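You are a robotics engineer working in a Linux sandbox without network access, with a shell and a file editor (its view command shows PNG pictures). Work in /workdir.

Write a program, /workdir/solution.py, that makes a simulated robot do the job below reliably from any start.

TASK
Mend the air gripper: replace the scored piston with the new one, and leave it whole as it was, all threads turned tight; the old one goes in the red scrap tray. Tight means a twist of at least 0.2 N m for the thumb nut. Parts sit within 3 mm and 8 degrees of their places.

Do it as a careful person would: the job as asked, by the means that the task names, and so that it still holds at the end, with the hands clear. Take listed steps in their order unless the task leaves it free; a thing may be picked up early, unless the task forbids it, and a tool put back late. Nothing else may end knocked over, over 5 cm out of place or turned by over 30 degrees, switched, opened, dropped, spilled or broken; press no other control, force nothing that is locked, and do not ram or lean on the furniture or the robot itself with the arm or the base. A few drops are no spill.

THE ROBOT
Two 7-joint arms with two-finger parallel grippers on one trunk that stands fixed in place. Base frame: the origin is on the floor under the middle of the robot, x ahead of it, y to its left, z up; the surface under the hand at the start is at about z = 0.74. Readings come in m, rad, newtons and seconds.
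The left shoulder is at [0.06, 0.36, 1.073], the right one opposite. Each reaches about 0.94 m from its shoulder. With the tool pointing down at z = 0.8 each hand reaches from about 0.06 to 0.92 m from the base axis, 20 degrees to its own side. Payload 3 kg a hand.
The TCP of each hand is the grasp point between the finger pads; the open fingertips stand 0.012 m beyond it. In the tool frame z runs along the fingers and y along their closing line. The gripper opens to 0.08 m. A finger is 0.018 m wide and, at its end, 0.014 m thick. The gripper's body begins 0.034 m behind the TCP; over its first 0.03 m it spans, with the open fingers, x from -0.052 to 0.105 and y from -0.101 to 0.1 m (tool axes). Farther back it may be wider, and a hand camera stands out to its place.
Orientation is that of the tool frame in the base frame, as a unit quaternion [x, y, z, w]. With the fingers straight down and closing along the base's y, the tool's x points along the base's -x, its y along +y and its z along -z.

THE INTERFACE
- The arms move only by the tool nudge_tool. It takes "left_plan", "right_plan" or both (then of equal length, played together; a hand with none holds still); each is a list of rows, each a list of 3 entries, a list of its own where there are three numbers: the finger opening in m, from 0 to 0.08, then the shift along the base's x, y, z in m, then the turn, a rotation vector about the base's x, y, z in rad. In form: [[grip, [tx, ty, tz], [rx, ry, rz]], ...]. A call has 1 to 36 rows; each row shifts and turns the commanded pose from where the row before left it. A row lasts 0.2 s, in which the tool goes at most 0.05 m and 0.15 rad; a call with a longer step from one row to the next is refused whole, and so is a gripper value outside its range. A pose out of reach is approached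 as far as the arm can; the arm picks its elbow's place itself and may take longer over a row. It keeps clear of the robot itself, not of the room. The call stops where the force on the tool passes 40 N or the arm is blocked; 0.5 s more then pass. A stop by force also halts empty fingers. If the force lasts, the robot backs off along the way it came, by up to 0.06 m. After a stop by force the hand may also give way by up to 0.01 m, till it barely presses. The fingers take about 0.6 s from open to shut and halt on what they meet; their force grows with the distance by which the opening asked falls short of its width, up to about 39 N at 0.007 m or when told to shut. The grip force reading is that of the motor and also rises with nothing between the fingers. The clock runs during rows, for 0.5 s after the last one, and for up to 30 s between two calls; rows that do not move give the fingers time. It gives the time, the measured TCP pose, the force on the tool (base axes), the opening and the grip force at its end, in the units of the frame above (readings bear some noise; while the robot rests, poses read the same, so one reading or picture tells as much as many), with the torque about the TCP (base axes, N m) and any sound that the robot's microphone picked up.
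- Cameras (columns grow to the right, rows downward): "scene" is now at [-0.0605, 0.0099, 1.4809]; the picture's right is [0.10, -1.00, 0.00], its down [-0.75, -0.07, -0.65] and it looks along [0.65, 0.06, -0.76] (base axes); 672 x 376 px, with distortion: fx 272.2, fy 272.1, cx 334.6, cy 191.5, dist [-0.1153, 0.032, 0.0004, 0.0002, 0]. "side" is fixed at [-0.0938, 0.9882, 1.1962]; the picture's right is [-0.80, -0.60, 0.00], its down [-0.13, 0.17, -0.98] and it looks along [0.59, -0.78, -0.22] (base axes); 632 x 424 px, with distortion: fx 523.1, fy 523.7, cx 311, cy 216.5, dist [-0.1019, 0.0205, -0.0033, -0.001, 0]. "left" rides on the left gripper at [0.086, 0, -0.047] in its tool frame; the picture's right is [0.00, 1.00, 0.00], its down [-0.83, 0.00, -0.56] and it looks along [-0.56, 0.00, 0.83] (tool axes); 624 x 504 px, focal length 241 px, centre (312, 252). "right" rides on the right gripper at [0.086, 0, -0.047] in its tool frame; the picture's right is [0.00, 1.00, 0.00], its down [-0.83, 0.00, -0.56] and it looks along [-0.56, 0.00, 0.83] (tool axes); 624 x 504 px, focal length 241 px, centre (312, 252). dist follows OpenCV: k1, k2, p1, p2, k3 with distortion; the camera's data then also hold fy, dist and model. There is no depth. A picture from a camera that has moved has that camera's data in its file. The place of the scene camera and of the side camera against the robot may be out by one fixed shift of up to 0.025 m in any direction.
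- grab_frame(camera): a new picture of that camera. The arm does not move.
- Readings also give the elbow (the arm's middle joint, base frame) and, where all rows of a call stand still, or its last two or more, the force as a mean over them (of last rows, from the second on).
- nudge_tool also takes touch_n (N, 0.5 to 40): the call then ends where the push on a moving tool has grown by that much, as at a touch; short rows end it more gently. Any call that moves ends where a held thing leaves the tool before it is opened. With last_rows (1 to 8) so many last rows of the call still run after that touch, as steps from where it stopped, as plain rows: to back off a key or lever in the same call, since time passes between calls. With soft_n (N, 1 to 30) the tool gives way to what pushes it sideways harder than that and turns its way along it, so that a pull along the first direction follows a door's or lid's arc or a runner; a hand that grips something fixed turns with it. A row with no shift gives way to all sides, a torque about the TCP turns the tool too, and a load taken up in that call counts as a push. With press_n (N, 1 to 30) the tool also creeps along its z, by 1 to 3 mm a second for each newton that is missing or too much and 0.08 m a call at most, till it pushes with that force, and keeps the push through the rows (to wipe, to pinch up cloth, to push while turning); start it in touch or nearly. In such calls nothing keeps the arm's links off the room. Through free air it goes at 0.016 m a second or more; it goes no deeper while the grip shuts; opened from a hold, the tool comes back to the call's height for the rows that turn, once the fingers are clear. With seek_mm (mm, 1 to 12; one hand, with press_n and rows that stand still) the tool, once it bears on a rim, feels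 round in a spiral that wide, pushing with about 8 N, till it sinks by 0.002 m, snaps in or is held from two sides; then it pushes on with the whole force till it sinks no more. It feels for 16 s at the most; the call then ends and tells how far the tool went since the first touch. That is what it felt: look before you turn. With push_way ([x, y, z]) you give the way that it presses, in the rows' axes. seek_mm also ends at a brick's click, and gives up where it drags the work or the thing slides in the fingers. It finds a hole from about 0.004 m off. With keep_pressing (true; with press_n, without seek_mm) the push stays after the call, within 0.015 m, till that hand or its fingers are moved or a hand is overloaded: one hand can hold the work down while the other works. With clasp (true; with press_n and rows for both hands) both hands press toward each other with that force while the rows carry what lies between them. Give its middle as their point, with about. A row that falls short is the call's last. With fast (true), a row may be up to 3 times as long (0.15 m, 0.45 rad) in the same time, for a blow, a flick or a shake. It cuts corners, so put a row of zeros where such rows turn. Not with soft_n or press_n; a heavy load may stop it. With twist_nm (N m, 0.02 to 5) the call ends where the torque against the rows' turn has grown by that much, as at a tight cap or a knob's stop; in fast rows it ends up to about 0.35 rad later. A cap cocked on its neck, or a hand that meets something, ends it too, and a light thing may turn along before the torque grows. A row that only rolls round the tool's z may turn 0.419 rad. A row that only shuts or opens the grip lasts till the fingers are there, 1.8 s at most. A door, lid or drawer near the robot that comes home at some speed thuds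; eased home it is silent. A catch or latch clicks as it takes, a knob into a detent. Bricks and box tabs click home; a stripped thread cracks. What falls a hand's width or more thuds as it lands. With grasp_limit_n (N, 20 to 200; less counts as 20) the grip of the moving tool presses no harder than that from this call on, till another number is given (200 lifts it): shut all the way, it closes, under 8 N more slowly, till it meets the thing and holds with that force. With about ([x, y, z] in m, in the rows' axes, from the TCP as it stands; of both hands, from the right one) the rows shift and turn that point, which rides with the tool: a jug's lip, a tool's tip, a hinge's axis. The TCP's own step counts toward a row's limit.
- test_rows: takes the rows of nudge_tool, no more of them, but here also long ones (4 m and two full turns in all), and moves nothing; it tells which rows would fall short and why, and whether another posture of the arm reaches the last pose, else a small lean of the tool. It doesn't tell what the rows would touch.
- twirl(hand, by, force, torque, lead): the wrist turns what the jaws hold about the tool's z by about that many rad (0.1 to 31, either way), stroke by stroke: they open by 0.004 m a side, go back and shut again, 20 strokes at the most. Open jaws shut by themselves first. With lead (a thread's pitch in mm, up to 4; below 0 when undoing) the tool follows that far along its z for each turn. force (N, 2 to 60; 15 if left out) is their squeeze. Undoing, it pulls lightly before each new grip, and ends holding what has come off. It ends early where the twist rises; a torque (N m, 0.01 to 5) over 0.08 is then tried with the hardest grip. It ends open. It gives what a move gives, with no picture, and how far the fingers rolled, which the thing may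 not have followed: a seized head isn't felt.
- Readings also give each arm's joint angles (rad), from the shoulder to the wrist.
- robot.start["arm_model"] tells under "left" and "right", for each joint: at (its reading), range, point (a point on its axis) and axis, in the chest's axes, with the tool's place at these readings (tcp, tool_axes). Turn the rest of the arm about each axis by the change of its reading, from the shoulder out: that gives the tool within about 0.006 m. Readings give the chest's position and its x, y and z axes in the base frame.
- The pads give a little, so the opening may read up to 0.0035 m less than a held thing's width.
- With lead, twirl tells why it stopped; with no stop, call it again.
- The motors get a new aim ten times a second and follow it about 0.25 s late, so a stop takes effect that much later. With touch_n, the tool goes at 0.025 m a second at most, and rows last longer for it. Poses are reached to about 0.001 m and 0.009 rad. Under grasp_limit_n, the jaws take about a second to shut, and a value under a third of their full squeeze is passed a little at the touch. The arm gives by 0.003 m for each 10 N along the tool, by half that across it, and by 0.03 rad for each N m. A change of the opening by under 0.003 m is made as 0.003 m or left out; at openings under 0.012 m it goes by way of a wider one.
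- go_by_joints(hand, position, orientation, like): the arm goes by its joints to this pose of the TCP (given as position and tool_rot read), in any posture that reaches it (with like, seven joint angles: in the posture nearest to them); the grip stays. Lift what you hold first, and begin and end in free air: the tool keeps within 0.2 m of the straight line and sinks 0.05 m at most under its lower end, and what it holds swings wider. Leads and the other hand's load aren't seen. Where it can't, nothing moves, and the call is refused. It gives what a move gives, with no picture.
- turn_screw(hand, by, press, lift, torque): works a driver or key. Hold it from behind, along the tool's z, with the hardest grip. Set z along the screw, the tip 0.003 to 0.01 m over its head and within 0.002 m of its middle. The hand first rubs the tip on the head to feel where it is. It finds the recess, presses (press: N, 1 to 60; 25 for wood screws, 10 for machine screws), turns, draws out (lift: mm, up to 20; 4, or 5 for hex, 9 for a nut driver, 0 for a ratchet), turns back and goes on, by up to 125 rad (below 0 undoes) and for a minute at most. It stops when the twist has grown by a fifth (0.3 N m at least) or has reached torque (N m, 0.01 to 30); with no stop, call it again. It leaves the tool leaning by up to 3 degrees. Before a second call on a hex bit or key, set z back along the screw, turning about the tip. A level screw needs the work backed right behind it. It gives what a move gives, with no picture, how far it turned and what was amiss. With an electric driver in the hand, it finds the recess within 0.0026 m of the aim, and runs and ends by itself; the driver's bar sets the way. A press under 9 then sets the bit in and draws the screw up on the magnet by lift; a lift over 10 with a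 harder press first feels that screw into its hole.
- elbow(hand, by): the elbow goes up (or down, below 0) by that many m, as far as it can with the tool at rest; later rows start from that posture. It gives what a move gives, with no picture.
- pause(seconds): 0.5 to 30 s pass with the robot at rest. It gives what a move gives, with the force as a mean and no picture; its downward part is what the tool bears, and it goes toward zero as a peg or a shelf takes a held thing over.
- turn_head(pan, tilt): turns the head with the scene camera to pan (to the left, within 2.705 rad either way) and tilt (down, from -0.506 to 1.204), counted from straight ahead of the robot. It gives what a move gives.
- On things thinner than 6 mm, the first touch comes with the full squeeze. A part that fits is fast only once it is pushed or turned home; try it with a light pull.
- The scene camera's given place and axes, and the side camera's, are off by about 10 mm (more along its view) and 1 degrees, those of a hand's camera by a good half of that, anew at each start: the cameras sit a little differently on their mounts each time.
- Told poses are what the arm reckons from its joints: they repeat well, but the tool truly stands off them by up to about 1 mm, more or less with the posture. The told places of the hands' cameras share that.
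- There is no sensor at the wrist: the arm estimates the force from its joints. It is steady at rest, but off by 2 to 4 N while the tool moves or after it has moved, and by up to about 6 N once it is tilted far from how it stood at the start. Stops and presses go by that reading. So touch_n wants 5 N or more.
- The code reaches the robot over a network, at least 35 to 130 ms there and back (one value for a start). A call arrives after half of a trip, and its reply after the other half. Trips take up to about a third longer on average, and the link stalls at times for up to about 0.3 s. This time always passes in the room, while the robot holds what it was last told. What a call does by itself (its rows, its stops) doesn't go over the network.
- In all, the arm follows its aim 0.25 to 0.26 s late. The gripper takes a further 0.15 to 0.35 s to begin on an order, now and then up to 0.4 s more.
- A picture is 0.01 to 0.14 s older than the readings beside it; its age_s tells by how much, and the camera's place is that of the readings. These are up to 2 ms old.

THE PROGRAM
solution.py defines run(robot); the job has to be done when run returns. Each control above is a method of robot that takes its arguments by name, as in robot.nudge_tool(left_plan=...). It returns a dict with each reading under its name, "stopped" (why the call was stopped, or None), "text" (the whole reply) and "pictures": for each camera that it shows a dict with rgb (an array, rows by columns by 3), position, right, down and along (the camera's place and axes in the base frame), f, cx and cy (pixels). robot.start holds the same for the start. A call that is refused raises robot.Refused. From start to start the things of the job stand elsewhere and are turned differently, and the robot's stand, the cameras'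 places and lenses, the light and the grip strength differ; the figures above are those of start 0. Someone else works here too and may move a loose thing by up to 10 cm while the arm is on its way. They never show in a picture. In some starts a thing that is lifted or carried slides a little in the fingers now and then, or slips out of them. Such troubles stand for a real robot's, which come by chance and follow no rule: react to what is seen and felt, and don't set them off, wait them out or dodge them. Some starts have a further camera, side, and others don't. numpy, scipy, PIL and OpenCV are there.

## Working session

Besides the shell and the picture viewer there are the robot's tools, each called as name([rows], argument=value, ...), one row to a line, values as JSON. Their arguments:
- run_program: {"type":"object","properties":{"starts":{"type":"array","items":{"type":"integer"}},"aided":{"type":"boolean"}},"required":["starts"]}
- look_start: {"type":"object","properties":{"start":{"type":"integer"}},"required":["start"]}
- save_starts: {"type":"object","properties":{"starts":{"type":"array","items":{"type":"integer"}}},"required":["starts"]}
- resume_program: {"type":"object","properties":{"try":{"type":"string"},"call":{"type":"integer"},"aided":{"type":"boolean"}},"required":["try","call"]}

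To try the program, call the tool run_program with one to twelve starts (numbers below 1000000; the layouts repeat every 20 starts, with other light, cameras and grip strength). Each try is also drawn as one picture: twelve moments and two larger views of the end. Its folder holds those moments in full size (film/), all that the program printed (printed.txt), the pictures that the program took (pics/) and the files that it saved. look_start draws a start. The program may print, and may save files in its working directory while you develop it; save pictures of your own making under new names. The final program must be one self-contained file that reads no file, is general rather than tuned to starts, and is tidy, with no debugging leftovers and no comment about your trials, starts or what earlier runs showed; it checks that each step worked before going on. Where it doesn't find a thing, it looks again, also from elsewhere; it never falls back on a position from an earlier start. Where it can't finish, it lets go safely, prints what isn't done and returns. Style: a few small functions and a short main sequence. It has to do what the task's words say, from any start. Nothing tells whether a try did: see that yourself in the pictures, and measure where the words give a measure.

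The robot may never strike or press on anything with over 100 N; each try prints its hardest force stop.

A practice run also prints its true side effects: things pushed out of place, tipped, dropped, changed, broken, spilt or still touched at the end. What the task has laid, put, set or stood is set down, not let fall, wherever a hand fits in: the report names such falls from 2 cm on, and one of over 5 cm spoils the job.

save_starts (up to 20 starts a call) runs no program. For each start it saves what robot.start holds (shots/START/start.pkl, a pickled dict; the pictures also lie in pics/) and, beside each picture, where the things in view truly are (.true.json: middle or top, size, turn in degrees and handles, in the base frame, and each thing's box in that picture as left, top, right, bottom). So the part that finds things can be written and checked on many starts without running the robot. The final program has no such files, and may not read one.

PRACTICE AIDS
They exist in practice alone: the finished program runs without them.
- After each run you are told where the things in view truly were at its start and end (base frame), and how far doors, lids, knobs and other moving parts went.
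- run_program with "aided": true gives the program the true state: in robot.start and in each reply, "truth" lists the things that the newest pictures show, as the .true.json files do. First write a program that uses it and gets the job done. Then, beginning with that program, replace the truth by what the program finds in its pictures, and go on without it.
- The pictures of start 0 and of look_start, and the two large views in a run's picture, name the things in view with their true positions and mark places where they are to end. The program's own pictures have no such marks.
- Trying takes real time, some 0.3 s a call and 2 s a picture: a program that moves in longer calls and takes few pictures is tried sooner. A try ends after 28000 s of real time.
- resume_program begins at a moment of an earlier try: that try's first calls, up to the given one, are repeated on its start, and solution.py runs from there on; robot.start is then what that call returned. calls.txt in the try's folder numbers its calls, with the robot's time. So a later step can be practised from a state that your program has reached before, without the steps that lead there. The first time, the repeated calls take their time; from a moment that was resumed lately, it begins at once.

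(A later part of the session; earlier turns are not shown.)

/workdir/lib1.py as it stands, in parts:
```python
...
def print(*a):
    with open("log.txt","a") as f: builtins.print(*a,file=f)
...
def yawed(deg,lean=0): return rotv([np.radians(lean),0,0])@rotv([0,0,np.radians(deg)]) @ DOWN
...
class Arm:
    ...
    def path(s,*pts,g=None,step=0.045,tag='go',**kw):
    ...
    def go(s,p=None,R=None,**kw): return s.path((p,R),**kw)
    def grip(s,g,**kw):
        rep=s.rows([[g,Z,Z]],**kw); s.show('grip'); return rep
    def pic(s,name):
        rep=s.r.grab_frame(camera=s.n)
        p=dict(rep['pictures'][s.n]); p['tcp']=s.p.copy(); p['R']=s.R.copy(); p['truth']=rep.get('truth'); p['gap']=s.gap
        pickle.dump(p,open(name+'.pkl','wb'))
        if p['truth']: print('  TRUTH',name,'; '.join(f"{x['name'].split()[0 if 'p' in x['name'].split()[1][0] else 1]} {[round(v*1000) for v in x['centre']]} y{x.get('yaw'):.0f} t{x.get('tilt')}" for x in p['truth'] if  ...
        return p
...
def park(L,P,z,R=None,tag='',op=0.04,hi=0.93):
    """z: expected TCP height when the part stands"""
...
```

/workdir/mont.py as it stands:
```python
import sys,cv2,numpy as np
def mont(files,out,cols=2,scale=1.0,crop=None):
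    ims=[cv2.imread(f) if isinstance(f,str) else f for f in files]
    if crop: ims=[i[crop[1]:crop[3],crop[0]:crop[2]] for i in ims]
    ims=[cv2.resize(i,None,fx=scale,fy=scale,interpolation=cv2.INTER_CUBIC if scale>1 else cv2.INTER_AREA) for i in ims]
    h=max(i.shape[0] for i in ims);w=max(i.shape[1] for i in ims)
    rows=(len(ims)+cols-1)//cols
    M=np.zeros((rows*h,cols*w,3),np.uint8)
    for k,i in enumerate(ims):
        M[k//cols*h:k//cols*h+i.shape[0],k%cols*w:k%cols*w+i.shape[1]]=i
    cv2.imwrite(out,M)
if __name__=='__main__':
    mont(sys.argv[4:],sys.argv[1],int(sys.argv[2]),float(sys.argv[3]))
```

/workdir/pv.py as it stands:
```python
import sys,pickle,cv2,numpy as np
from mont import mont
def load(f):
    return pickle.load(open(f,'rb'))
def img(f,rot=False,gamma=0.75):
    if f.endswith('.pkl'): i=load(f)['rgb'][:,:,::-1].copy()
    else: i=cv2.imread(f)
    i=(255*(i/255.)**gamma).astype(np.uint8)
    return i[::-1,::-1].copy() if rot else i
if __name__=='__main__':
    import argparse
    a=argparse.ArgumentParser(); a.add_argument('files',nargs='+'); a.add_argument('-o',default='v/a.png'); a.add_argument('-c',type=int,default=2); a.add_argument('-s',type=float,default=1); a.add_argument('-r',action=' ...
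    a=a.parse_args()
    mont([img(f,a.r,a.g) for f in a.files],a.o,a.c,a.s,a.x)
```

run_program(starts=[19,39,1,10,12,5], aided=true)

```text
start 19: the program ran to its end; ended at 183 s after 77 calls; force stops 1, the hardest at 40 N; side effects: none; picture: runs/007_start19/film.png
truly, at the start (base frame, m): new piston middle [0.633, 0.198, 0.77], turned 156.0 degrees; guide plate middle [0.57, 0.05, 0.813], turned -90.0 degrees; brass wedge middle [0.57, 0.05, 0.82], turned -90.0 degrees; gripper jaw middle [0.57, 0.019, 0.847], turned -90.0 degrees; gripper jaw middle [0.57, 0.08, 0.847], turned 90.0 degrees; cover plate middle [0.57, 0.05, 0.834], turned -90.0 degrees; thumb nut middle [0.57, 0.12, 0.848], turned -90.0 degrees; thumb nut middle [0.57, -0.02, 0.848], turned -90.0 degrees; scrap top [0.56, -0.29, 0.744], turned -90.0 degrees; leaflet middle [0.868, -0.028, 0.873], turned -89.0 degrees; red scrap tray middle [0.56, -0.29, 0.757], turned -90.0 degrees
truly, at the end (base frame, m): new piston middle [0.633, 0.198, 0.77], turned 156.0 degrees; guide plate middle [0.57, 0.05, 0.813], turned -90.0 degrees; brass wedge middle [0.57, 0.05, 0.82], turned -90.0 degrees; gripper jaw middle [0.411, 0.129, 0.779], turned -90.0 degrees; gripper jaw middle [0.41, 0.21, 0.779], turned 90.0 degrees; cover plate middle [0.31, 0.05, 0.744], turned -91.0 degrees; thumb nut middle [0.41, -0.051, 0.75], turned -136.0 degrees; thumb nut middle [0.41, -0.11, 0.75], turned -45.0 degrees; scored piston middle [0.57, 0.05, 0.794], turned -90.0 degrees; scrap top [0.56, -0.29, 0.744], turned -90.0 degrees; leaflet middle [0.868, -0.028, 0.873], turned -89.0 degrees; red scrap tray middle [0.56, -0.29, 0.757], turned -90.0 degrees

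start 39: the program ran to its end; ended at 186 s after 79 calls; force stops 0; side effects: none; picture: runs/007_start39/film.png
truly, at the start (base frame, m): new piston middle [0.633, 0.199, 0.77], turned 156.0 degrees; guide plate middle [0.57, 0.05, 0.813], turned -90.0 degrees; brass wedge middle [0.57, 0.05, 0.82], turned -90.0 degrees; gripper jaw middle [0.57, 0.019, 0.847], turned -90.0 degrees; gripper jaw middle [0.57, 0.081, 0.847], turned 90.0 degrees; cover plate middle [0.57, 0.05, 0.834], turned -90.0 degrees; thumb nut middle [0.57, 0.12, 0.848], turned -90.0 degrees; thumb nut middle [0.57, -0.02, 0.848], turned -90.0 degrees; scrap top [0.56, -0.29, 0.744], turned -90.0 degrees; red scrap tray middle [0.56, -0.29, 0.757], turned -90.0 degrees
truly, at the end (base frame, m): new piston middle [0.633, 0.199, 0.77], turned 156.0 degrees; guide plate middle [0.57, 0.05, 0.813], turned -90.0 degrees; brass wedge middle [0.57, 0.05, 0.82], turned -91.0 degrees; gripper jaw middle [0.41, 0.126, 0.779], turned -90.0 degrees; gripper jaw middle [0.409, 0.211, 0.779], turned 90.0 degrees; cover plate middle [0.311, 0.051, 0.744], turned -90.0 degrees; thumb nut middle [0.409, -0.049, 0.75], turned -44.0 degrees; thumb nut middle [0.41, -0.11, 0.75], turned -38.0 degrees; scored piston middle [0.57, 0.051, 0.794], turned -90.0 degrees; scrap top [0.56, -0.29, 0.744], turned -90.0 degrees; leaflet middle [0.868, -0.028, 0.873], turned -89.0 degrees; red scrap tray middle [0.56, -0.29, 0.757], turned -90.0 degrees

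start 1: the program ran to its end; ended at 187 s after 79 calls; force stops 0; side effects: none; picture: runs/007_start1/film.png
truly, at the start (base frame, m): new piston middle [0.608, 0.26, 0.77], turned -168.0 degrees; guide plate middle [0.62, 0.1, 0.813], turned -90.0 degrees; brass wedge middle [0.62, 0.1, 0.82], turned -90.0 degrees; gripper jaw middle [0.62, 0.069, 0.847], turned -90.0 degrees; gripper jaw middle [0.62, 0.13, 0.847], turned 90.0 degrees; cover plate middle [0.62, 0.1, 0.834], turned -90.0 degrees; thumb nut middle [0.62, 0.17, 0.848], turned -90.0 degrees; thumb nut middle [0.62, 0.03, 0.848], turned -90.0 degrees; scrap top [0.61, -0.24, 0.744], turned -90.0 degrees; red scrap tray middle [0.61, -0.24, 0.757], turned -90.0 degrees
truly, at the end (base frame, m): new piston middle [0.608, 0.26, 0.77], turned -168.0 degrees; guide plate middle [0.619, 0.1, 0.813], turned -90.0 degrees; brass wedge middle [0.62, 0.1, 0.82], turned -90.0 degrees; gripper jaw middle [0.459, 0.18, 0.779], turned -90.0 degrees; gripper jaw middle [0.461, 0.26, 0.779], turned 90.0 degrees; cover plate middle [0.36, 0.1, 0.744], turned -90.0 degrees; thumb nut middle [0.459, 0.0, 0.75], turned -72.0 degrees; thumb nut middle [0.46, -0.059, 0.75], turned -102.0 degrees; scored piston middle [0.62, 0.1, 0.794], turned -90.0 degrees; scrap top [0.61, -0.24, 0.744], turned -90.0 degrees; leaflet middle [0.836, 0.089, 0.873], turned -80.0 degrees; red scrap tray middle [0.61, -0.24, 0.757], turned -90.0 degrees

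start 10: the program ran to its end; ended at 180 s after 77 calls; force stops 0; side effects: gr nut1 on the floor; picture: runs/007_start10/film.png
truly, at the start (base frame, m): new piston middle [0.572, 0.385, 0.77], turned -122.0 degrees; guide plate middle [0.57, 0.1, 0.813], turned -90.0 degrees; brass wedge middle [0.57, 0.1, 0.82], turned -90.0 degrees; gripper jaw middle [0.57, 0.069, 0.847], turned -90.0 degrees; gripper jaw middle [0.57, 0.13, 0.847], turned 90.0 degrees; cover plate middle [0.57, 0.1, 0.834], turned -90.0 degrees; thumb nut middle [0.57, 0.17, 0.848], turned -90.0 degrees; thumb nut middle [0.57, 0.03, 0.848], turned -90.0 degrees; scrap top [0.56, -0.24, 0.744], turned -90.0 degrees; red scrap tray middle [0.56, -0.24, 0.757], turned -90.0 degrees
truly, at the end (base frame, m): new piston middle [0.572, 0.385, 0.77], turned -122.0 degrees; guide plate middle [0.57, 0.1, 0.813], turned -90.0 degrees; brass wedge middle [0.57, 0.1, 0.82], turned -90.0 degrees; gripper jaw middle [0.411, 0.179, 0.779], turned -90.0 degrees; gripper jaw middle [0.411, 0.26, 0.779], turned 90.0 degrees; cover plate middle [0.31, 0.1, 0.744], turned -90.0 degrees; thumb nut middle [0.41, 0.0, 0.75], turned -76.0 degrees; thumb nut middle [0.744, 0.991, 0.011], turned 28.0 degrees; scored piston middle [0.57, 0.1, 0.794], turned -90.0 degrees; scrap top [0.56, -0.24, 0.744], turned -90.0 degrees; leaflet middle [0.87, 0.205, 0.873], turned -87.0 degrees; red scrap tray middle [0.56, -0.24, 0.757], turned -90.0 degrees

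start 12: the program ran to its end; ended at 177 s after 77 calls; force stops 0; side effects: none; picture: runs/007_start12/film.png
truly, at the start (base frame, m): new piston middle [0.625, 0.257, 0.77], turned -164.0 degrees; guide plate middle [0.62, 0.1, 0.813], turned -90.0 degrees; brass wedge middle [0.62, 0.1, 0.82], turned -90.0 degrees; gripper jaw middle [0.62, 0.069, 0.847], turned -90.0 degrees; gripper jaw middle [0.62, 0.13, 0.847], turned 90.0 degrees; cover plate middle [0.62, 0.1, 0.834], turned -90.0 degrees; thumb nut middle [0.62, 0.17, 0.848], turned -90.0 degrees; thumb nut middle [0.62, 0.03, 0.848], turned -90.0 degrees; scrap top [0.61, -0.24, 0.744], turned -90.0 degrees; red scrap tray middle [0.61, -0.24, 0.757], turned -90.0 degrees
truly, at the end (base frame, m): new piston middle [0.625, 0.257, 0.77], turned -164.0 degrees; guide plate middle [0.62, 0.1, 0.813], turned -90.0 degrees; brass wedge middle [0.62, 0.1, 0.82], turned -90.0 degrees; gripper jaw middle [0.461, 0.179, 0.779], turned -90.0 degrees; gripper jaw middle [0.459, 0.261, 0.779], turned 90.0 degrees; cover plate middle [0.36, 0.1, 0.744], turned -90.0 degrees; thumb nut middle [0.461, -0.002, 0.75], turned -137.0 degrees; thumb nut middle [0.459, -0.059, 0.75], turned -42.0 degrees; scored piston middle [0.62, 0.1, 0.794], turned -90.0 degrees; scrap top [0.61, -0.24, 0.744], turned -90.0 degrees; leaflet middle [0.93, 0.029, 0.873], turned -88.0 degrees; red scrap tray middle [0.61, -0.24, 0.757], turned -90.0 degrees

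start 5: the program ran to its end; ended at 189 s after 78 calls; force stops 0; side effects: none; picture: runs/007_start5/film.png
truly, at the start (base frame, m): new piston middle [0.617, 0.152, 0.77], turned -157.0 degrees; guide plate middle [0.62, 0.0, 0.813], turned -90.0 degrees; brass wedge middle [0.62, 0.0, 0.82], turned -90.0 degrees; gripper jaw middle [0.62, -0.031, 0.847], turned -90.0 degrees; gripper jaw middle [0.62, 0.03, 0.847], turned 90.0 degrees; cover plate middle [0.62, 0.0, 0.834], turned -90.0 degrees; thumb nut middle [0.62, 0.07, 0.848], turned -90.0 degrees; thumb nut middle [0.62, -0.07, 0.848], turned -90.0 degrees; scrap top [0.61, -0.34, 0.744], turned -90.0 degrees; red scrap tray middle [0.61, -0.34, 0.757], turned -90.0 degrees
truly, at the end (base frame, m): new piston middle [0.617, 0.152, 0.77], turned -157.0 degrees; guide plate middle [0.62, 0.0, 0.813], turned -90.0 degrees; brass wedge middle [0.62, 0.0, 0.82], turned -90.0 degrees; gripper jaw middle [0.46, 0.079, 0.779], turned -90.0 degrees; gripper jaw middle [0.455, 0.161, 0.779], turned 95.0 degrees; cover plate middle [0.357, 0.0, 0.744], turned -91.0 degrees; thumb nut middle [0.46, -0.1, 0.75], turned -78.0 degrees; thumb nut middle [0.355, -0.022, 0.755], turned 103.0 degrees; scored piston middle [0.62, 0.0, 0.794], turned -90.0 degrees; scrap top [0.61, -0.34, 0.744], turned -90.0 degrees; leaflet middle [0.888, 0.06, 0.873], turned -89.0 degrees; red scrap tray middle [0.61, -0.34, 0.757], turned -90.0 degrees
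```

```bash
cd /workdir; head -1 runs/007_start19/log.txt; tail -qn1 runs/007_*/log.txt; for s in 19 1; do echo == $s; sed -n '/MARK nuts/,$p' runs/007_start$s/log.txt | cut -c1-200 | grep -v "^\[go\].*gf=0.[0-9] $"; done
```

```text
/workdir/runs/007_start19
wall 381.3581802845001
wall 368.1039397716522
wall 368.01933193206787
wall 359.58977341651917
wall 377.27717638015747
wall 373.7493631839752
== 19
MARK nuts off
[grip] t=140.2 p=[570.1 114.2 842.1] e=[0.1 0.2 -0.7] rv=[0.1 0.1 -90.3] F=[-1.6 0.1 0.1] M=[0.26 -0.14 0.08] gap=53.6 gf=46.5 
  TRUTH cover0 
[go] t=141.8 p=[569.6 114.8 854.1] e=[-0.4 0.8 -0.7] rv=[0.1 0.1 -90.3] F=[0.7 0.2 -1.2] M=[0.06 0.24 0.08] gap=53.6 gf=46.1 
  TRUTH cover1 cover [570, 50, 847] y-90 t0
[go] t=143.4 p=[570.4 115.2 912.7] e=[0.4 1.2 -0.1] rv=[-0.1 -0.1 -90.3] F=[0.6 -0.3 -2.3] M=[0.25 0.18 0.12] gap=53.6 gf=46.0 
  TRUTH cover2 cover [571, 50, 905] y-90 t0
[go] t=146.6 p=[310.1 115.1 762.7] e=[0.1 1.1 -0.1] rv=[-0.1 -0.1 -90.3] F=[-1.4 -1.8 -0.9] M=[0.25 -0.15 0.15] gap=53.6 gf=45.6 
[down] t=148.3 p=[310.3 114.2 752.4] e=[0.0 0.0 0.0] rv=[-0.1 -0.1 -90.3] F=[1.3 -1.4 -0.7] M=[0.28 0.11 0.04] gap=53.6 gf=45.7 stopped in row 5 (left hand): the force on the tool changed by as much a
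[grip] t=149.5 p=[310.3 114.3 752.4] e=[0.0 0.0 0.0] rv=[-0.1 -0.0 -90.3] F=[-1.0 -1.0 1.4] M=[0.19 -0.15 0.03] gap=74.8 gf=0.0 stopped in row 1 (left hand): the force on the tool passed its limit at 
  TRUTH down_cover cover [310, 50, 744] y-90 t0
  TRUTH nocover cover [310, 50, 744] y-91 t0
MARK cover off
[grip] t=155.7 p=[569.9 75.2 867.2] e=[-0.1 0.2 -0.8] rv=[0.0 0.0 -89.8] F=[1.2 -0.2 -1.3] M=[-0.03 0.13 0.12] gap=23.8 gf=46.5 
  TRUTH jaw01 
[go] t=157.5 p=[569.3 75.0 929.9] e=[-0.7 -0.0 -0.1] rv=[0.0 0.0 -89.8] F=[1.1 -0.4 -4.3] M=[0.08 0.18 0.00] gap=23.8 gf=46.0 
  TRUTH jaw11 jaw [570, 80, 910] y90 t0
[go] t=160.3 p=[409.0 205.2 809.6] e=[-1.0 0.2 -0.4] rv=[0.0 0.0 -89.8] F=[-1.4 0.8 -1.6] M=[-0.05 -0.05 0.04] gap=23.8 gf=46.1 
[down] t=161.9 p=[409.5 204.8 799.9] e=[0.0 0.0 0.0] rv=[0.0 0.0 -89.9] F=[-0.4 0.8 -2.9] M=[-0.04 -0.02 0.02] gap=23.8 gf=46.6 stopped in row 5 (left hand): the force on the tool changed by as much a
[grip] t=163.2 p=[409.7 204.7 799.9] e=[0.2 -0.1 0.0] rv=[0.0 0.0 -89.9] F=[-0.3 0.7 0.8] M=[-0.06 -0.02 0.02] gap=44.8 gf=0.1 
  TRUTH down_jaw1 jaw [410, 210, 779] y90 t0
[grip] t=168.7 p=[570.4 24.9 867.7] e=[0.4 -0.1 -0.3] rv=[0.0 0.0 -89.8] F=[0.7 -0.2 0.1] M=[0.02 -0.01 0.07] gap=23.8 gf=46.2 
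  TRUTH jaw0-1 jaw [571, 19, 847] y-90 t0
[go] t=170.6 p=[570.1 25.9 929.7] e=[0.1 0.9 -0.3] rv=[-0.1 0.1 -89.8] F=[-0.2 -1.0 -3.7] M=[0.14 0.03 0.01] gap=23.8 gf=46.1 
  TRUTH jaw1-1 jaw [570, 20, 909] y-90 t0
[go] t=173.5 p=[409.9 135.3 809.3] e=[-0.1 0.3 -0.7] rv=[0.0 0.0 -89.8] F=[0.1 0.6 -3.4] M=[0.03 0.10 0.06] gap=23.8 gf=46.0 
[down] t=175.2 p=[410.6 135.3 800.1] e=[0.0 0.0 0.0] rv=[0.0 0.0 -89.8] F=[0.1 -0.2 -2.8] M=[0.11 0.07 0.16] gap=23.8 gf=45.6 stopped in row 5 (left hand): the force on the tool changed by as much as 
[grip] t=176.4 p=[410.7 135.3 800.2] e=[0.1 0.0 0.1] rv=[0.0 0.0 -89.8] F=[0.5 -0.5 -0.2] M=[0.09 0.10 0.14] gap=44.8 gf=0.1 
  TRUTH down_jaw-1 jaw [411, 129, 779] y-90 t0
  TRUTH nojaws 
  TRUTH nojaws2 
wall 359.58977341651917
== 1
MARK nuts off
[grip] t=144.4 p=[620.1 64.5 837.8] e=[0.1 -0.5 -0.2] rv=[23.5 23.1 -88.0] F=[0.4 -0.2 3.1] M=[0.06 -0.06 0.18] gap=53.7 gf=47.6 
  TRUTH cover0 
[go] t=145.7 p=[619.6 65.1 849.3] e=[-0.4 0.1 -0.7] rv=[23.7 23.1 -88.2] F=[1.2 0.3 -1.7] M=[-0.12 0.14 0.13] gap=53.7 gf=48.3 
  TRUTH cover1 cover [620, 100, 846] y-90 t0
[go] t=147.2 p=[619.4 64.5 907.6] e=[-0.6 -0.5 -0.4] rv=[23.5 23.3 -88.1] F=[0.9 0.0 -1.0] M=[-0.08 0.01 0.05] gap=53.7 gf=48.2 
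  TRUTH cover2 cover [620, 100, 904] y-90 t0
[go] t=150.1 p=[360.3 64.9 758.4] e=[0.3 -0.1 0.4] rv=[23.7 23.0 -88.2] F=[0.4 1.2 -1.2] M=[-0.24 -0.09 0.05] gap=53.7 gf=48.0 
[down] t=151.3 p=[359.7 65.3 755.0] e=[0.0 0.0 0.0] rv=[23.5 23.3 -88.1] F=[-0.2 1.6 0.1] M=[-0.16 -0.12 0.07] gap=53.7 gf=48.0 stopped in row 3 (left hand): the force on the tool changed by as much a
[grip] t=152.5 p=[359.6 65.2 755.1] e=[-0.1 -0.1 0.1] rv=[23.5 23.3 -88.1] F=[-0.3 1.1 -0.1] M=[-0.12 -0.17 0.09] gap=74.8 gf=0.0 
  TRUTH down_cover cover [360, 100, 744] y-90 t0
  TRUTH nocover 
MARK cover off
[grip] t=158.3 p=[620.2 124.1 868.2] e=[0.2 -0.9 0.2] rv=[0.1 0.1 -90.2] F=[0.2 1.0 1.7] M=[-0.07 0.05 0.03] gap=23.8 gf=48.3 
  TRUTH jaw01 
[go] t=160.0 p=[620.2 124.0 930.2] e=[0.2 -1.0 0.2] rv=[0.1 0.1 -90.2] F=[0.0 -0.3 -2.7] M=[0.02 0.00 -0.01] gap=23.8 gf=48.2 
  TRUTH jaw11 jaw [620, 130, 909] y90 t0
[go] t=162.8 p=[460.1 254.4 810.5] e=[0.1 -0.6 0.5] rv=[0.1 0.1 -90.2] F=[0.4 -0.3 -2.7] M=[0.01 -0.02 0.04] gap=23.8 gf=47.8 
[down] t=164.4 p=[461.0 254.4 800.4] e=[0.0 0.0 0.0] rv=[0.1 0.1 -90.2] F=[-0.2 1.2 -2.3] M=[-0.08 -0.11 0.06] gap=23.8 gf=48.4 stopped in row 5 (left hand): the force on the tool changed by as much a
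[grip] t=165.6 p=[461.2 254.4 800.5] e=[0.2 0.0 0.1] rv=[0.1 0.1 -90.2] F=[0.5 1.2 0.6] M=[-0.08 -0.04 0.05] gap=44.9 gf=0.1 
  TRUTH down_jaw1 jaw [461, 260, 779] y90 t0
[grip] t=172.3 p=[619.6 74.6 868.4] e=[-0.4 -0.4 0.4] rv=[0.3 -0.1 -90.2] F=[0.0 1.0 1.2] M=[-0.18 -0.09 0.09] gap=23.8 gf=47.8 
  TRUTH jaw0-1 jaw [619, 69, 847] y-90 t0
[go] t=174.0 p=[619.2 75.1 930.0] e=[-0.8 0.1 -0.0] rv=[0.1 0.1 -90.2] F=[-1.2 0.0 -3.8] M=[0.02 -0.16 -0.09] gap=23.8 gf=47.9 
  TRUTH jaw1-1 guide [619, 100, 813] y-90 t0; jaw [619, 70, 909] y-90 t0
[go] t=176.9 p=[459.1 184.6 810.1] e=[-0.9 -0.4 0.1] rv=[0.1 0.1 -90.2] F=[1.2 0.0 -3.2] M=[-0.05 0.09 0.02] gap=23.8 gf=47.8 
[down] t=178.5 p=[459.5 185.1 800.6] e=[0.0 0.0 0.0] rv=[0.1 0.1 -90.2] F=[1.6 -0.4 -3.2] M=[0.08 0.15 -0.03] gap=23.8 gf=47.8 stopped in row 5 (left hand): the force on the tool changed by as much as
[grip] t=179.7 p=[459.6 184.9 800.7] e=[0.1 -0.2 0.1] rv=[0.1 0.1 -90.2] F=[1.4 -0.6 -0.2] M=[0.10 0.13 -0.03] gap=44.9 gf=0.0 
  TRUTH down_jaw-1 jaw [459, 180, 779] y-90 t0
  TRUTH nojaws 
  TRUTH nojaws2 
wall 381.3581802845001
```

```bash
cd /workdir; for s in 10 5; do echo == $s; sed -n '1,/MARK nuts/p' runs/007_start$s/log.txt | cut -c1-330 | grep -v "3 strokes" | tail -22; done; R=runs/007_start19; python3 pv.py $R/{nonuts,cover2,nocover,jaw11,nojaws,nojaws2}.pkl -r -c 3 -o v/a.png
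```

```text
== 10
[pull] t=61.8 p=[569.8 170.1 870.7] e=[-0.2 0.1 -0.2] rv=[-0.1 -0.1 -31.2] F=[0.6 0.1 -1.0] M=[-0.14 0.04 -0.03] gap=24.2 gf=53.0 
[go] t=62.7 p=[569.9 170.7 911.3] e=[-0.1 0.7 0.4] rv=[-0.1 -0.1 -31.2] F=[-0.1 -0.5 -0.1] M=[-0.03 -0.01 0.02] gap=24.2 gf=53.1 
  TRUTH nutheld new [572, 385, 770] y-122 t0; guide [570, 100, 813] y-90 t0; wedge [570, 100, 820] y-90 t0; jaw [570, 69, 847] y-90 t0; jaw [570, 130, 847] y90 t0; cover [570, 100, 834] y-90 t0; nut [570, 171, 900] y-19 t0; nut [570, 30, 848] y-90 t0
[go] t=66.1 p=[408.9 0.1 770.5] e=[-1.1 0.1 -0.5] rv=[-0.1 -0.1 -89.9] F=[0.6 -0.2 -0.3] M=[-0.03 0.10 0.17] gap=24.2 gf=53.0 
[down] t=67.6 p=[409.1 0.8 764.7] e=[0.0 0.0 0.0] rv=[-0.1 -0.1 -89.8] F=[2.2 0.5 -0.1] M=[-0.12 0.18 0.07] gap=24.2 gf=52.6 stopped in row 4 (left hand): the force on the tool changed by as much as was asked; the commanded pose now lies on the row's line, as far along as the tool got
[grip] t=68.6 p=[409.1 0.7 764.7] e=[0.0 -0.1 0.0] rv=[-0.1 -0.1 -89.8] F=[2.0 0.3 -0.1] M=[-0.13 0.17 0.07] gap=40.3 gf=0.1 
  TRUTH down_nut1 nut [410, 0, 750] y-76 t0
[go] t=70.1 p=[410.5 -0.3 909.5] e=[0.5 -0.3 -0.5] rv=[-0.1 -0.1 -89.8] F=[0.4 -0.6 -0.6] M=[0.02 0.11 -0.01] gap=40.3 gf=0.0 
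[go] t=72.7 p=[570.0 30.0 857.9] e=[-0.0 0.0 -0.1] rv=[-0.3 0.3 -148.7] F=[-0.4 0.9 0.3] M=[-0.25 0.02 0.10] gap=36.1 gf=0.1 
[grip] t=73.9 p=[569.6 30.0 857.7] e=[-0.4 0.0 -0.3] rv=[0.5 0.3 -148.7] F=[-0.5 1.0 -0.4] M=[-0.14 0.11 0.08] gap=24.8 gf=53.1 
[first] t=75.6 p=[569.6 30.1 858.1] e=[-0.4 0.1 -0.3] rv=[0.0 0.1 -31.2] F=[-3.4 0.3 0.3] M=[0.06 0.18 -0.03] gap=24.8 gf=52.8 
[pull] t=124.5 p=[570.5 30.7 872.2] e=[0.5 0.7 0.9] rv=[0.2 0.0 -31.2] F=[1.6 -0.2 -0.8] M=[-0.06 0.21 0.00] gap=24.2 gf=53.4 
[go] t=125.6 p=[570.7 29.8 912.6] e=[0.0 0.0 0.0] rv=[-0.1 0.0 -31.3] F=[0.3 0.3 0.6] M=[-0.30 0.15 -0.07] gap=0.0 gf=40.6 stopped in row 1 (left hand): the held thing left the tool; the commanded pose is now the measured one
  TRUTH nutheld nut [725, 14, 757] y12 t88; scored [570, 100, 794] y-90 t0
[go] t=128.9 p=[409.8 -60.0 771.2] e=[-0.2 -0.0 0.2] rv=[0.1 0.1 -89.7] F=[0.6 0.4 -0.1] M=[-0.14 0.05 0.02] gap=0.0 gf=40.7 
[down] t=130.5 p=[409.7 -59.8 754.9] e=[-0.3 0.2 -0.1] rv=[0.1 0.1 -90.2] F=[1.4 0.4 0.2] M=[-0.10 0.14 0.02] gap=0.0 gf=41.0 heard: thud, thud
[grip] t=131.9 p=[409.6 -59.7 754.9] e=[-0.4 0.3 -0.1] rv=[0.1 0.1 -90.2] F=[1.4 0.3 0.2] M=[-0.10 0.14 0.03] gap=40.0 gf=0.2 heard: thud
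  TRUTH down_nut-1 nut [744, 991, 10] y28 t180
[go] t=133.5 p=[408.9 -59.6 909.5] e=[-1.1 0.4 -0.5] rv=[0.1 0.1 -90.2] F=[0.0 0.4 0.1] M=[-0.08 0.03 -0.01] gap=40.0 gf=0.0 
[go] t=135.4 p=[570.0 100.6 929.7] e=[0.0 0.6 -0.3] rv=[-0.1 0.1 -90.3] F=[1.2 1.0 0.8] M=[-0.26 0.15 0.04] gap=75.0 gf=0.1 
  TRUTH nonuts nut [744, 991, 11] y28 t180
MARK nuts off
== 5
[pull] t=62.2 p=[618.7 70.7 875.4] e=[-1.3 0.7 0.8] rv=[0.1 -0.1 -31.3] F=[0.5 -0.4 -0.9] M=[0.08 -0.04 -0.12] gap=24.3 gf=44.1 
[go] t=63.0 p=[619.5 70.5 916.6] e=[-0.5 0.5 2.0] rv=[0.0 0.0 -31.3] F=[-0.6 -0.7 -0.7] M=[0.09 -0.30 -0.12] gap=24.3 gf=44.2 
  TRUTH nutheld new [617, 152, 770] y-157 t0; guide [620, 0, 813] y-90 t0; wedge [620, 0, 820] y-90 t0; jaw [620, -31, 847] y-90 t0; jaw [620, 30, 847] y90 t0; cover [620, 0, 834] y-90 t0; nut [619, 71, 902] y-20 t1; nut [620, -70, 848] y-90 t0
[go] t=66.2 p=[459.4 -100.0 772.6] e=[-0.6 0.0 1.6] rv=[-0.1 0.0 -89.8] F=[-0.1 -1.0 0.5] M=[0.12 -0.03 -0.01] gap=24.3 gf=44.1 
[down] t=67.6 p=[459.6 -100.1 764.7] e=[0.0 0.0 0.0] rv=[-0.1 0.0 -89.7] F=[-1.5 -0.9 1.7] M=[0.29 -0.20 -0.01] gap=24.3 gf=43.8 stopped in row 4 (left hand): the force on the tool changed by as much as was asked; the commanded pose now lies on the row's line, as far along as the tool got
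[grip] t=68.7 p=[459.6 -100.0 764.8] e=[0.0 0.1 0.1] rv=[-0.1 0.0 -89.7] F=[-1.4 -0.9 2.0] M=[0.28 -0.21 -0.02] gap=40.2 gf=0.0 
  TRUTH down_nut1 nut [460, -100, 750] y-78 t0
[go] t=70.1 p=[459.6 -99.9 909.5] e=[-0.4 0.1 -0.5] rv=[-0.1 0.0 -89.7] F=[-0.3 -1.9 0.3] M=[0.32 -0.19 -0.13] gap=40.2 gf=0.1 
[go] t=72.7 p=[619.8 -69.1 858.2] e=[-0.2 0.9 0.2] rv=[0.2 -0.2 -148.7] F=[-1.0 -1.7 0.8] M=[0.11 -0.04 -0.09] gap=36.3 gf=0.1 
[grip] t=73.8 p=[620.6 -70.4 858.1] e=[0.6 -0.4 0.1] rv=[0.2 -0.2 -148.7] F=[1.7 -3.9 0.8] M=[-0.04 -0.25 -0.09] gap=24.9 gf=43.8 
[first] t=75.4 p=[619.5 -70.4 858.7] e=[-0.5 -0.4 0.3] rv=[0.0 -0.2 -31.2] F=[-1.1 -2.2 1.1] M=[-0.04 -0.07 0.01] gap=24.9 gf=43.7 
[pull] t=123.6 p=[619.2 -69.1 871.5] e=[-0.8 0.9 -0.2] rv=[0.1 -0.1 -31.4] F=[1.6 -0.4 -0.6] M=[-0.06 -0.01 -0.19] gap=24.9 gf=43.5 
[go] t=124.3 p=[619.9 -69.2 912.2] e=[-0.1 0.8 0.5] rv=[0.2 0.0 -31.5] F=[1.9 -1.8 -0.1] M=[0.24 -0.04 -0.19] gap=25.8 gf=0.1 
  TRUTH nutheld nut [620, -65, 864] y-70 t22; scored [620, 0, 794] y-90 t0
[go] t=124.9 p=[619.9 -69.6 918.1] e=[0.0 0.0 0.0] rv=[0.0 -0.2 -31.5] F=[-0.2 -1.7 -0.8] M=[0.21 -0.16 -0.25] gap=0.0 gf=34.4 stopped in row 1 (left hand): the held thing left the tool; the commanded pose is now the measured one
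[down] t=138.4 p=[458.7 -161.9 757.3] e=[-1.3 -1.9 2.3] rv=[0.0 -0.2 -31.5] F=[1.1 -1.4 0.9] M=[0.20 0.03 -0.01] gap=0.0 gf=33.8 
[grip] t=139.8 p=[458.8 -161.9 756.8] e=[-1.2 -1.9 1.8] rv=[0.1 -0.1 -31.5] F=[2.5 -1.7 0.4] M=[0.31 0.20 -0.08] gap=39.9 gf=0.1 
  TRUTH down_nut-1 nut [617, -56, 850] y-111 t90
[go] t=141.2 p=[458.7 -161.8 910.7] e=[-1.3 -1.8 0.7] rv=[0.1 -0.2 -31.5] F=[-0.3 -1.3 1.0] M=[0.28 -0.05 -0.03] gap=39.9 gf=0.1 
[go] t=143.3 p=[618.5 -2.7 931.2] e=[-1.5 -2.7 1.2] rv=[-0.3 -0.1 -90.2] F=[-1.5 -2.4 0.8] M=[0.23 -0.10 -0.10] gap=75.0 gf=0.1 
  TRUTH nonuts 
MARK nuts off
```

View /workdir/v/a.png

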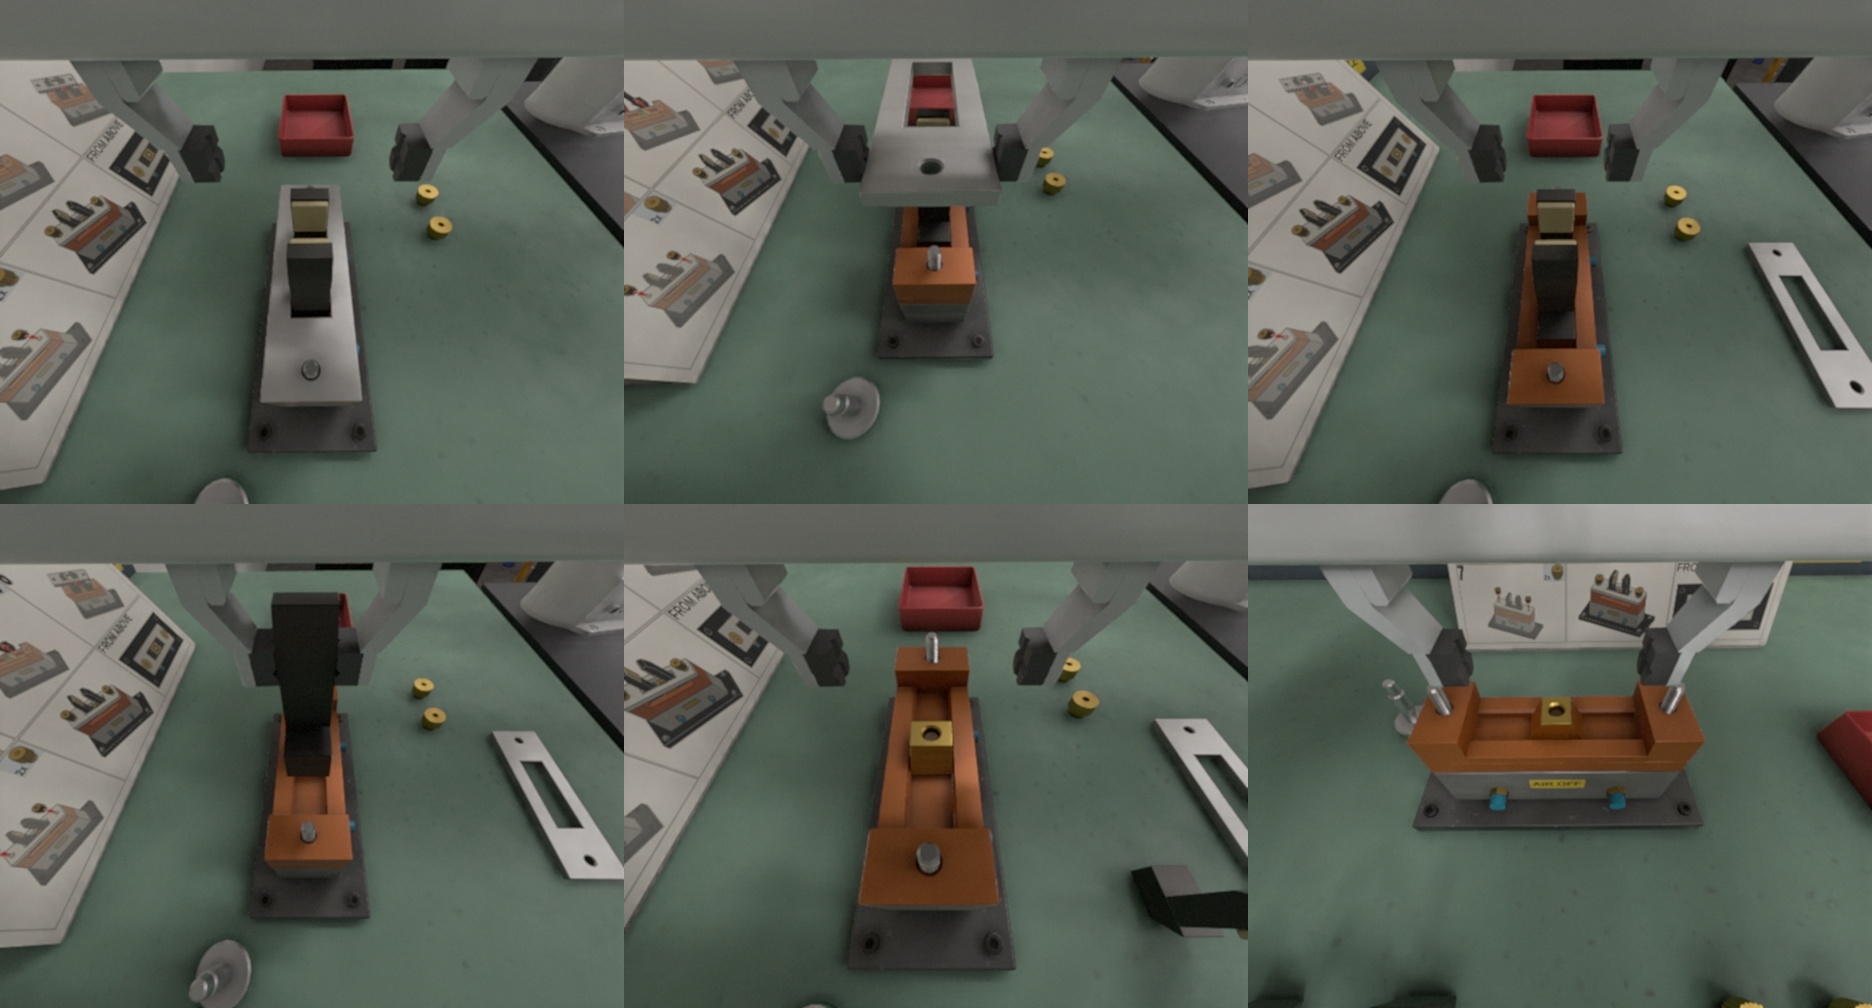

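```bash
cd /workdir; cat lib1.py > solution.py; cat >> solution.py <<'E'
def run(robot):
    t0=time.time()
    L=Arm(robot,'left'); Rr=Arm(robot,'right')
    G=np.array([0.57,0.05]); R=yawed(-90)
    L.go([*G,0.88],R,g=0.075)
    L.go([*G,0.8125]); L.grip(0); L.pic('guide0')
    L.go([*G,0.83],step=0.005); L.pic('guide1')
    L.go([*G,0.88],step=0.015); L.pic('guide2')
    pg=park(L,G+[0.0,0.3],0.8125-0.056,None,'guide',0.075,0.93)
    L.go([*G,0.88],R,g=0.04); L.pic('body')
    L.go([*(G+[-0.02,0]),0.87],yawed(0)); L.pic('body2')
    L.go([*G,0.87],R); L.go([*G,0.811]); L.grip(0); L.pic('old0')
    L.go([*G,0.86],step=0.005); L.pic('old1')
    L.go([*G,0.92]); L.pic('old2')
    po=park(L,G+[0.0,-0.17],0.811-0.024,None,'old',0.04,0.93)
    L.go([*(G+[0,-0.17]),0.82]); L.pic('old3')
    L.go([*G,0.92]);L.go([*G,0.86]); L.pic('bore')
    L.go([*(G+[-0.02,0]),0.87],yawed(0)); L.pic('bore2')
    N=np.array([0.633,0.198])
    L.path(([*N,0.92],R),([*N,0.86],R)); L.pic('new0')
    L.go([*N,0.82]); L.pic('new1')
    print('wall',time.time()-t0)
E
```

```text
(no output)
```

resume_program(try="007_start19", call=77, aided=true)

```text
start 19: the program ran to its end; ended at 233 s after 41 calls; force stops 1, the hardest at 40 N; side effects: none; picture: runs/008_start19/film.png
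truly, at the start (base frame, m): new piston middle [0.633, 0.198, 0.77], turned 156.0 degrees; guide plate middle [0.57, 0.05, 0.813], turned -90.0 degrees; brass wedge middle [0.57, 0.05, 0.82], turned -90.0 degrees; gripper jaw middle [0.57, 0.019, 0.847], turned -90.0 degrees; gripper jaw middle [0.57, 0.08, 0.847], turned 90.0 degrees; cover plate middle [0.57, 0.05, 0.834], turned -90.0 degrees; thumb nut middle [0.57, 0.12, 0.848], turned -90.0 degrees; thumb nut middle [0.57, -0.02, 0.848], turned -90.0 degrees; scrap top [0.56, -0.29, 0.744], turned -90.0 degrees; leaflet middle [0.868, -0.028, 0.873], turned -89.0 degrees; red scrap tray middle [0.56, -0.29, 0.757], turned -90.0 degrees
truly, at the end (base frame, m): new piston middle [0.633, 0.198, 0.77], turned 156.0 degrees; guide plate middle [0.57, 0.35, 0.757], turned -90.0 degrees; brass wedge middle [0.571, 0.35, 0.761], turned -90.0 degrees; gripper jaw middle [0.411, 0.129, 0.779], turned -90.0 degrees; gripper jaw middle [0.41, 0.21, 0.779], turned 90.0 degrees; cover plate middle [0.31, 0.05, 0.744], turned -91.0 degrees; thumb nut middle [0.41, -0.051, 0.75], turned -136.0 degrees; thumb nut middle [0.41, -0.11, 0.75], turned -45.0 degrees; scored piston middle [0.57, -0.119, 0.77], turned -90.0 degrees; scrap top [0.56, -0.29, 0.744], turned -90.0 degrees; leaflet middle [0.868, -0.028, 0.873], turned -89.0 degrees; red scrap tray middle [0.56, -0.29, 0.757], turned -90.0 degrees
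```

```bash
cd /workdir; R=$(ls -d runs/008*); echo $R; cut -c1-220 $R/log.txt | grep -v "^\[go\].*gf=0.[0-9] $"; python3 pv.py $R/{guide2,down_guide,body2,old2,old3,bore2}.pkl -r -c 3 -x 112 40 512 400 -s 1.5 -o v/a.png
```

```text
runs/008_start19
[grip] t=188.6 p=[569.1 50.7 812.2] e=[-0.9 0.7 -0.3] rv=[-0.1 -0.1 -89.9] F=[-2.0 -1.5 2.7] M=[0.02 0.34 0.09] gap=54.0 gf=45.9 
  TRUTH guide0 new [633, 198, 770] y156 t0; guide [569, 50, 813] y-90 t0; wedge [570, 50, 820] y-90 t0; jaw [411, 129, 779] y-90 t0; jaw [410, 210, 779] y90 t0; cover [310, 50, 744] y-91 t0; nut [410, -51, 750] y-136 t0;
[go] t=190.1 p=[569.0 50.2 830.2] e=[-1.0 0.2 0.2] rv=[-0.1 -0.1 -89.9] F=[0.8 -0.3 -5.8] M=[0.12 0.06 -0.04] gap=54.0 gf=46.2 
  TRUTH guide1 guide [569, 50, 831] y-90 t0; wedge [569, 50, 834] y-90 t0
[go] t=191.7 p=[569.1 49.9 880.5] e=[-0.9 -0.1 0.5] rv=[-0.1 -0.1 -89.9] F=[1.4 -1.1 -6.6] M=[0.22 0.24 0.01] gap=54.0 gf=46.3 
  TRUTH guide2 guide [569, 49, 881] y-90 t0; wedge [569, 49, 885] y-90 t0
[go] t=195.3 p=[569.2 350.5 765.5] e=[-0.8 0.5 -1.0] rv=[-0.1 -0.1 -89.9] F=[1.0 -0.8 -6.4] M=[0.20 0.13 0.16] gap=54.0 gf=46.2 
[down] t=197.0 p=[569.8 350.3 756.4] e=[0.0 0.0 0.0] rv=[-0.1 -0.1 -89.9] F=[1.3 0.4 -5.6] M=[0.01 0.07 -0.04] gap=54.0 gf=45.8 stopped in row 5 (left hand): the force on the tool changed by as much as was asked; the com
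[grip] t=198.1 p=[569.4 350.2 756.6] e=[-0.4 -0.1 0.2] rv=[-0.1 -0.1 -89.9] F=[1.6 -0.2 -0.6] M=[0.01 0.19 -0.04] gap=74.8 gf=0.1 
  TRUTH down_guide guide [570, 350, 757] y-90 t0; wedge [571, 350, 761] y-90 t0
  TRUTH body scored [569, 50, 794] y-90 t0
  TRUTH body2 
[grip] t=210.1 p=[569.0 49.5 810.6] e=[-1.0 -0.5 -0.4] rv=[0.3 0.1 -89.8] F=[1.6 0.8 0.2] M=[-0.14 0.13 0.11] gap=13.2 gf=45.5 
  TRUTH old0 
[go] t=213.3 p=[568.9 49.7 859.4] e=[-1.1 -0.3 -0.6] rv=[0.3 0.1 -89.8] F=[1.0 0.6 -0.9] M=[-0.06 0.13 0.03] gap=13.2 gf=45.5 
  TRUTH old1 scored [569, 50, 843] y-90 t0
[go] t=214.5 p=[568.9 50.0 920.0] e=[-1.1 0.0 -0.0] rv=[0.3 0.1 -89.8] F=[1.6 -1.4 -2.2] M=[0.33 0.21 -0.03] gap=13.2 gf=46.3 
  TRUTH old2 scored [569, 50, 904] y-90 t0
[go] t=217.0 p=[569.2 -120.6 797.0] e=[-0.8 -0.6 -0.0] rv=[0.3 0.1 -89.8] F=[1.3 -0.5 0.0] M=[0.03 0.09 0.13] gap=13.2 gf=46.2 
[down] t=218.5 p=[569.3 -120.6 792.5] e=[0.0 0.0 0.0] rv=[0.6 0.5 -89.8] F=[1.5 -1.6 0.5] M=[0.23 0.19 0.05] gap=13.2 gf=46.6 stopped in row 4 (left hand): the force on the tool changed by as much as was asked; the comma
[grip] t=219.7 p=[569.2 -121.0 792.2] e=[-0.1 -0.4 -0.3] rv=[0.5 0.5 -89.8] F=[1.1 -2.2 1.9] M=[0.34 0.18 0.03] gap=40.0 gf=0.1 
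  TRUTH down_old scored [570, -119, 770] y-90 t0
  TRUTH old3 
  TRUTH bore 
  TRUTH bore2 
  TRUTH new0 
  TRUTH new1 
wall 100.58833312988281
```

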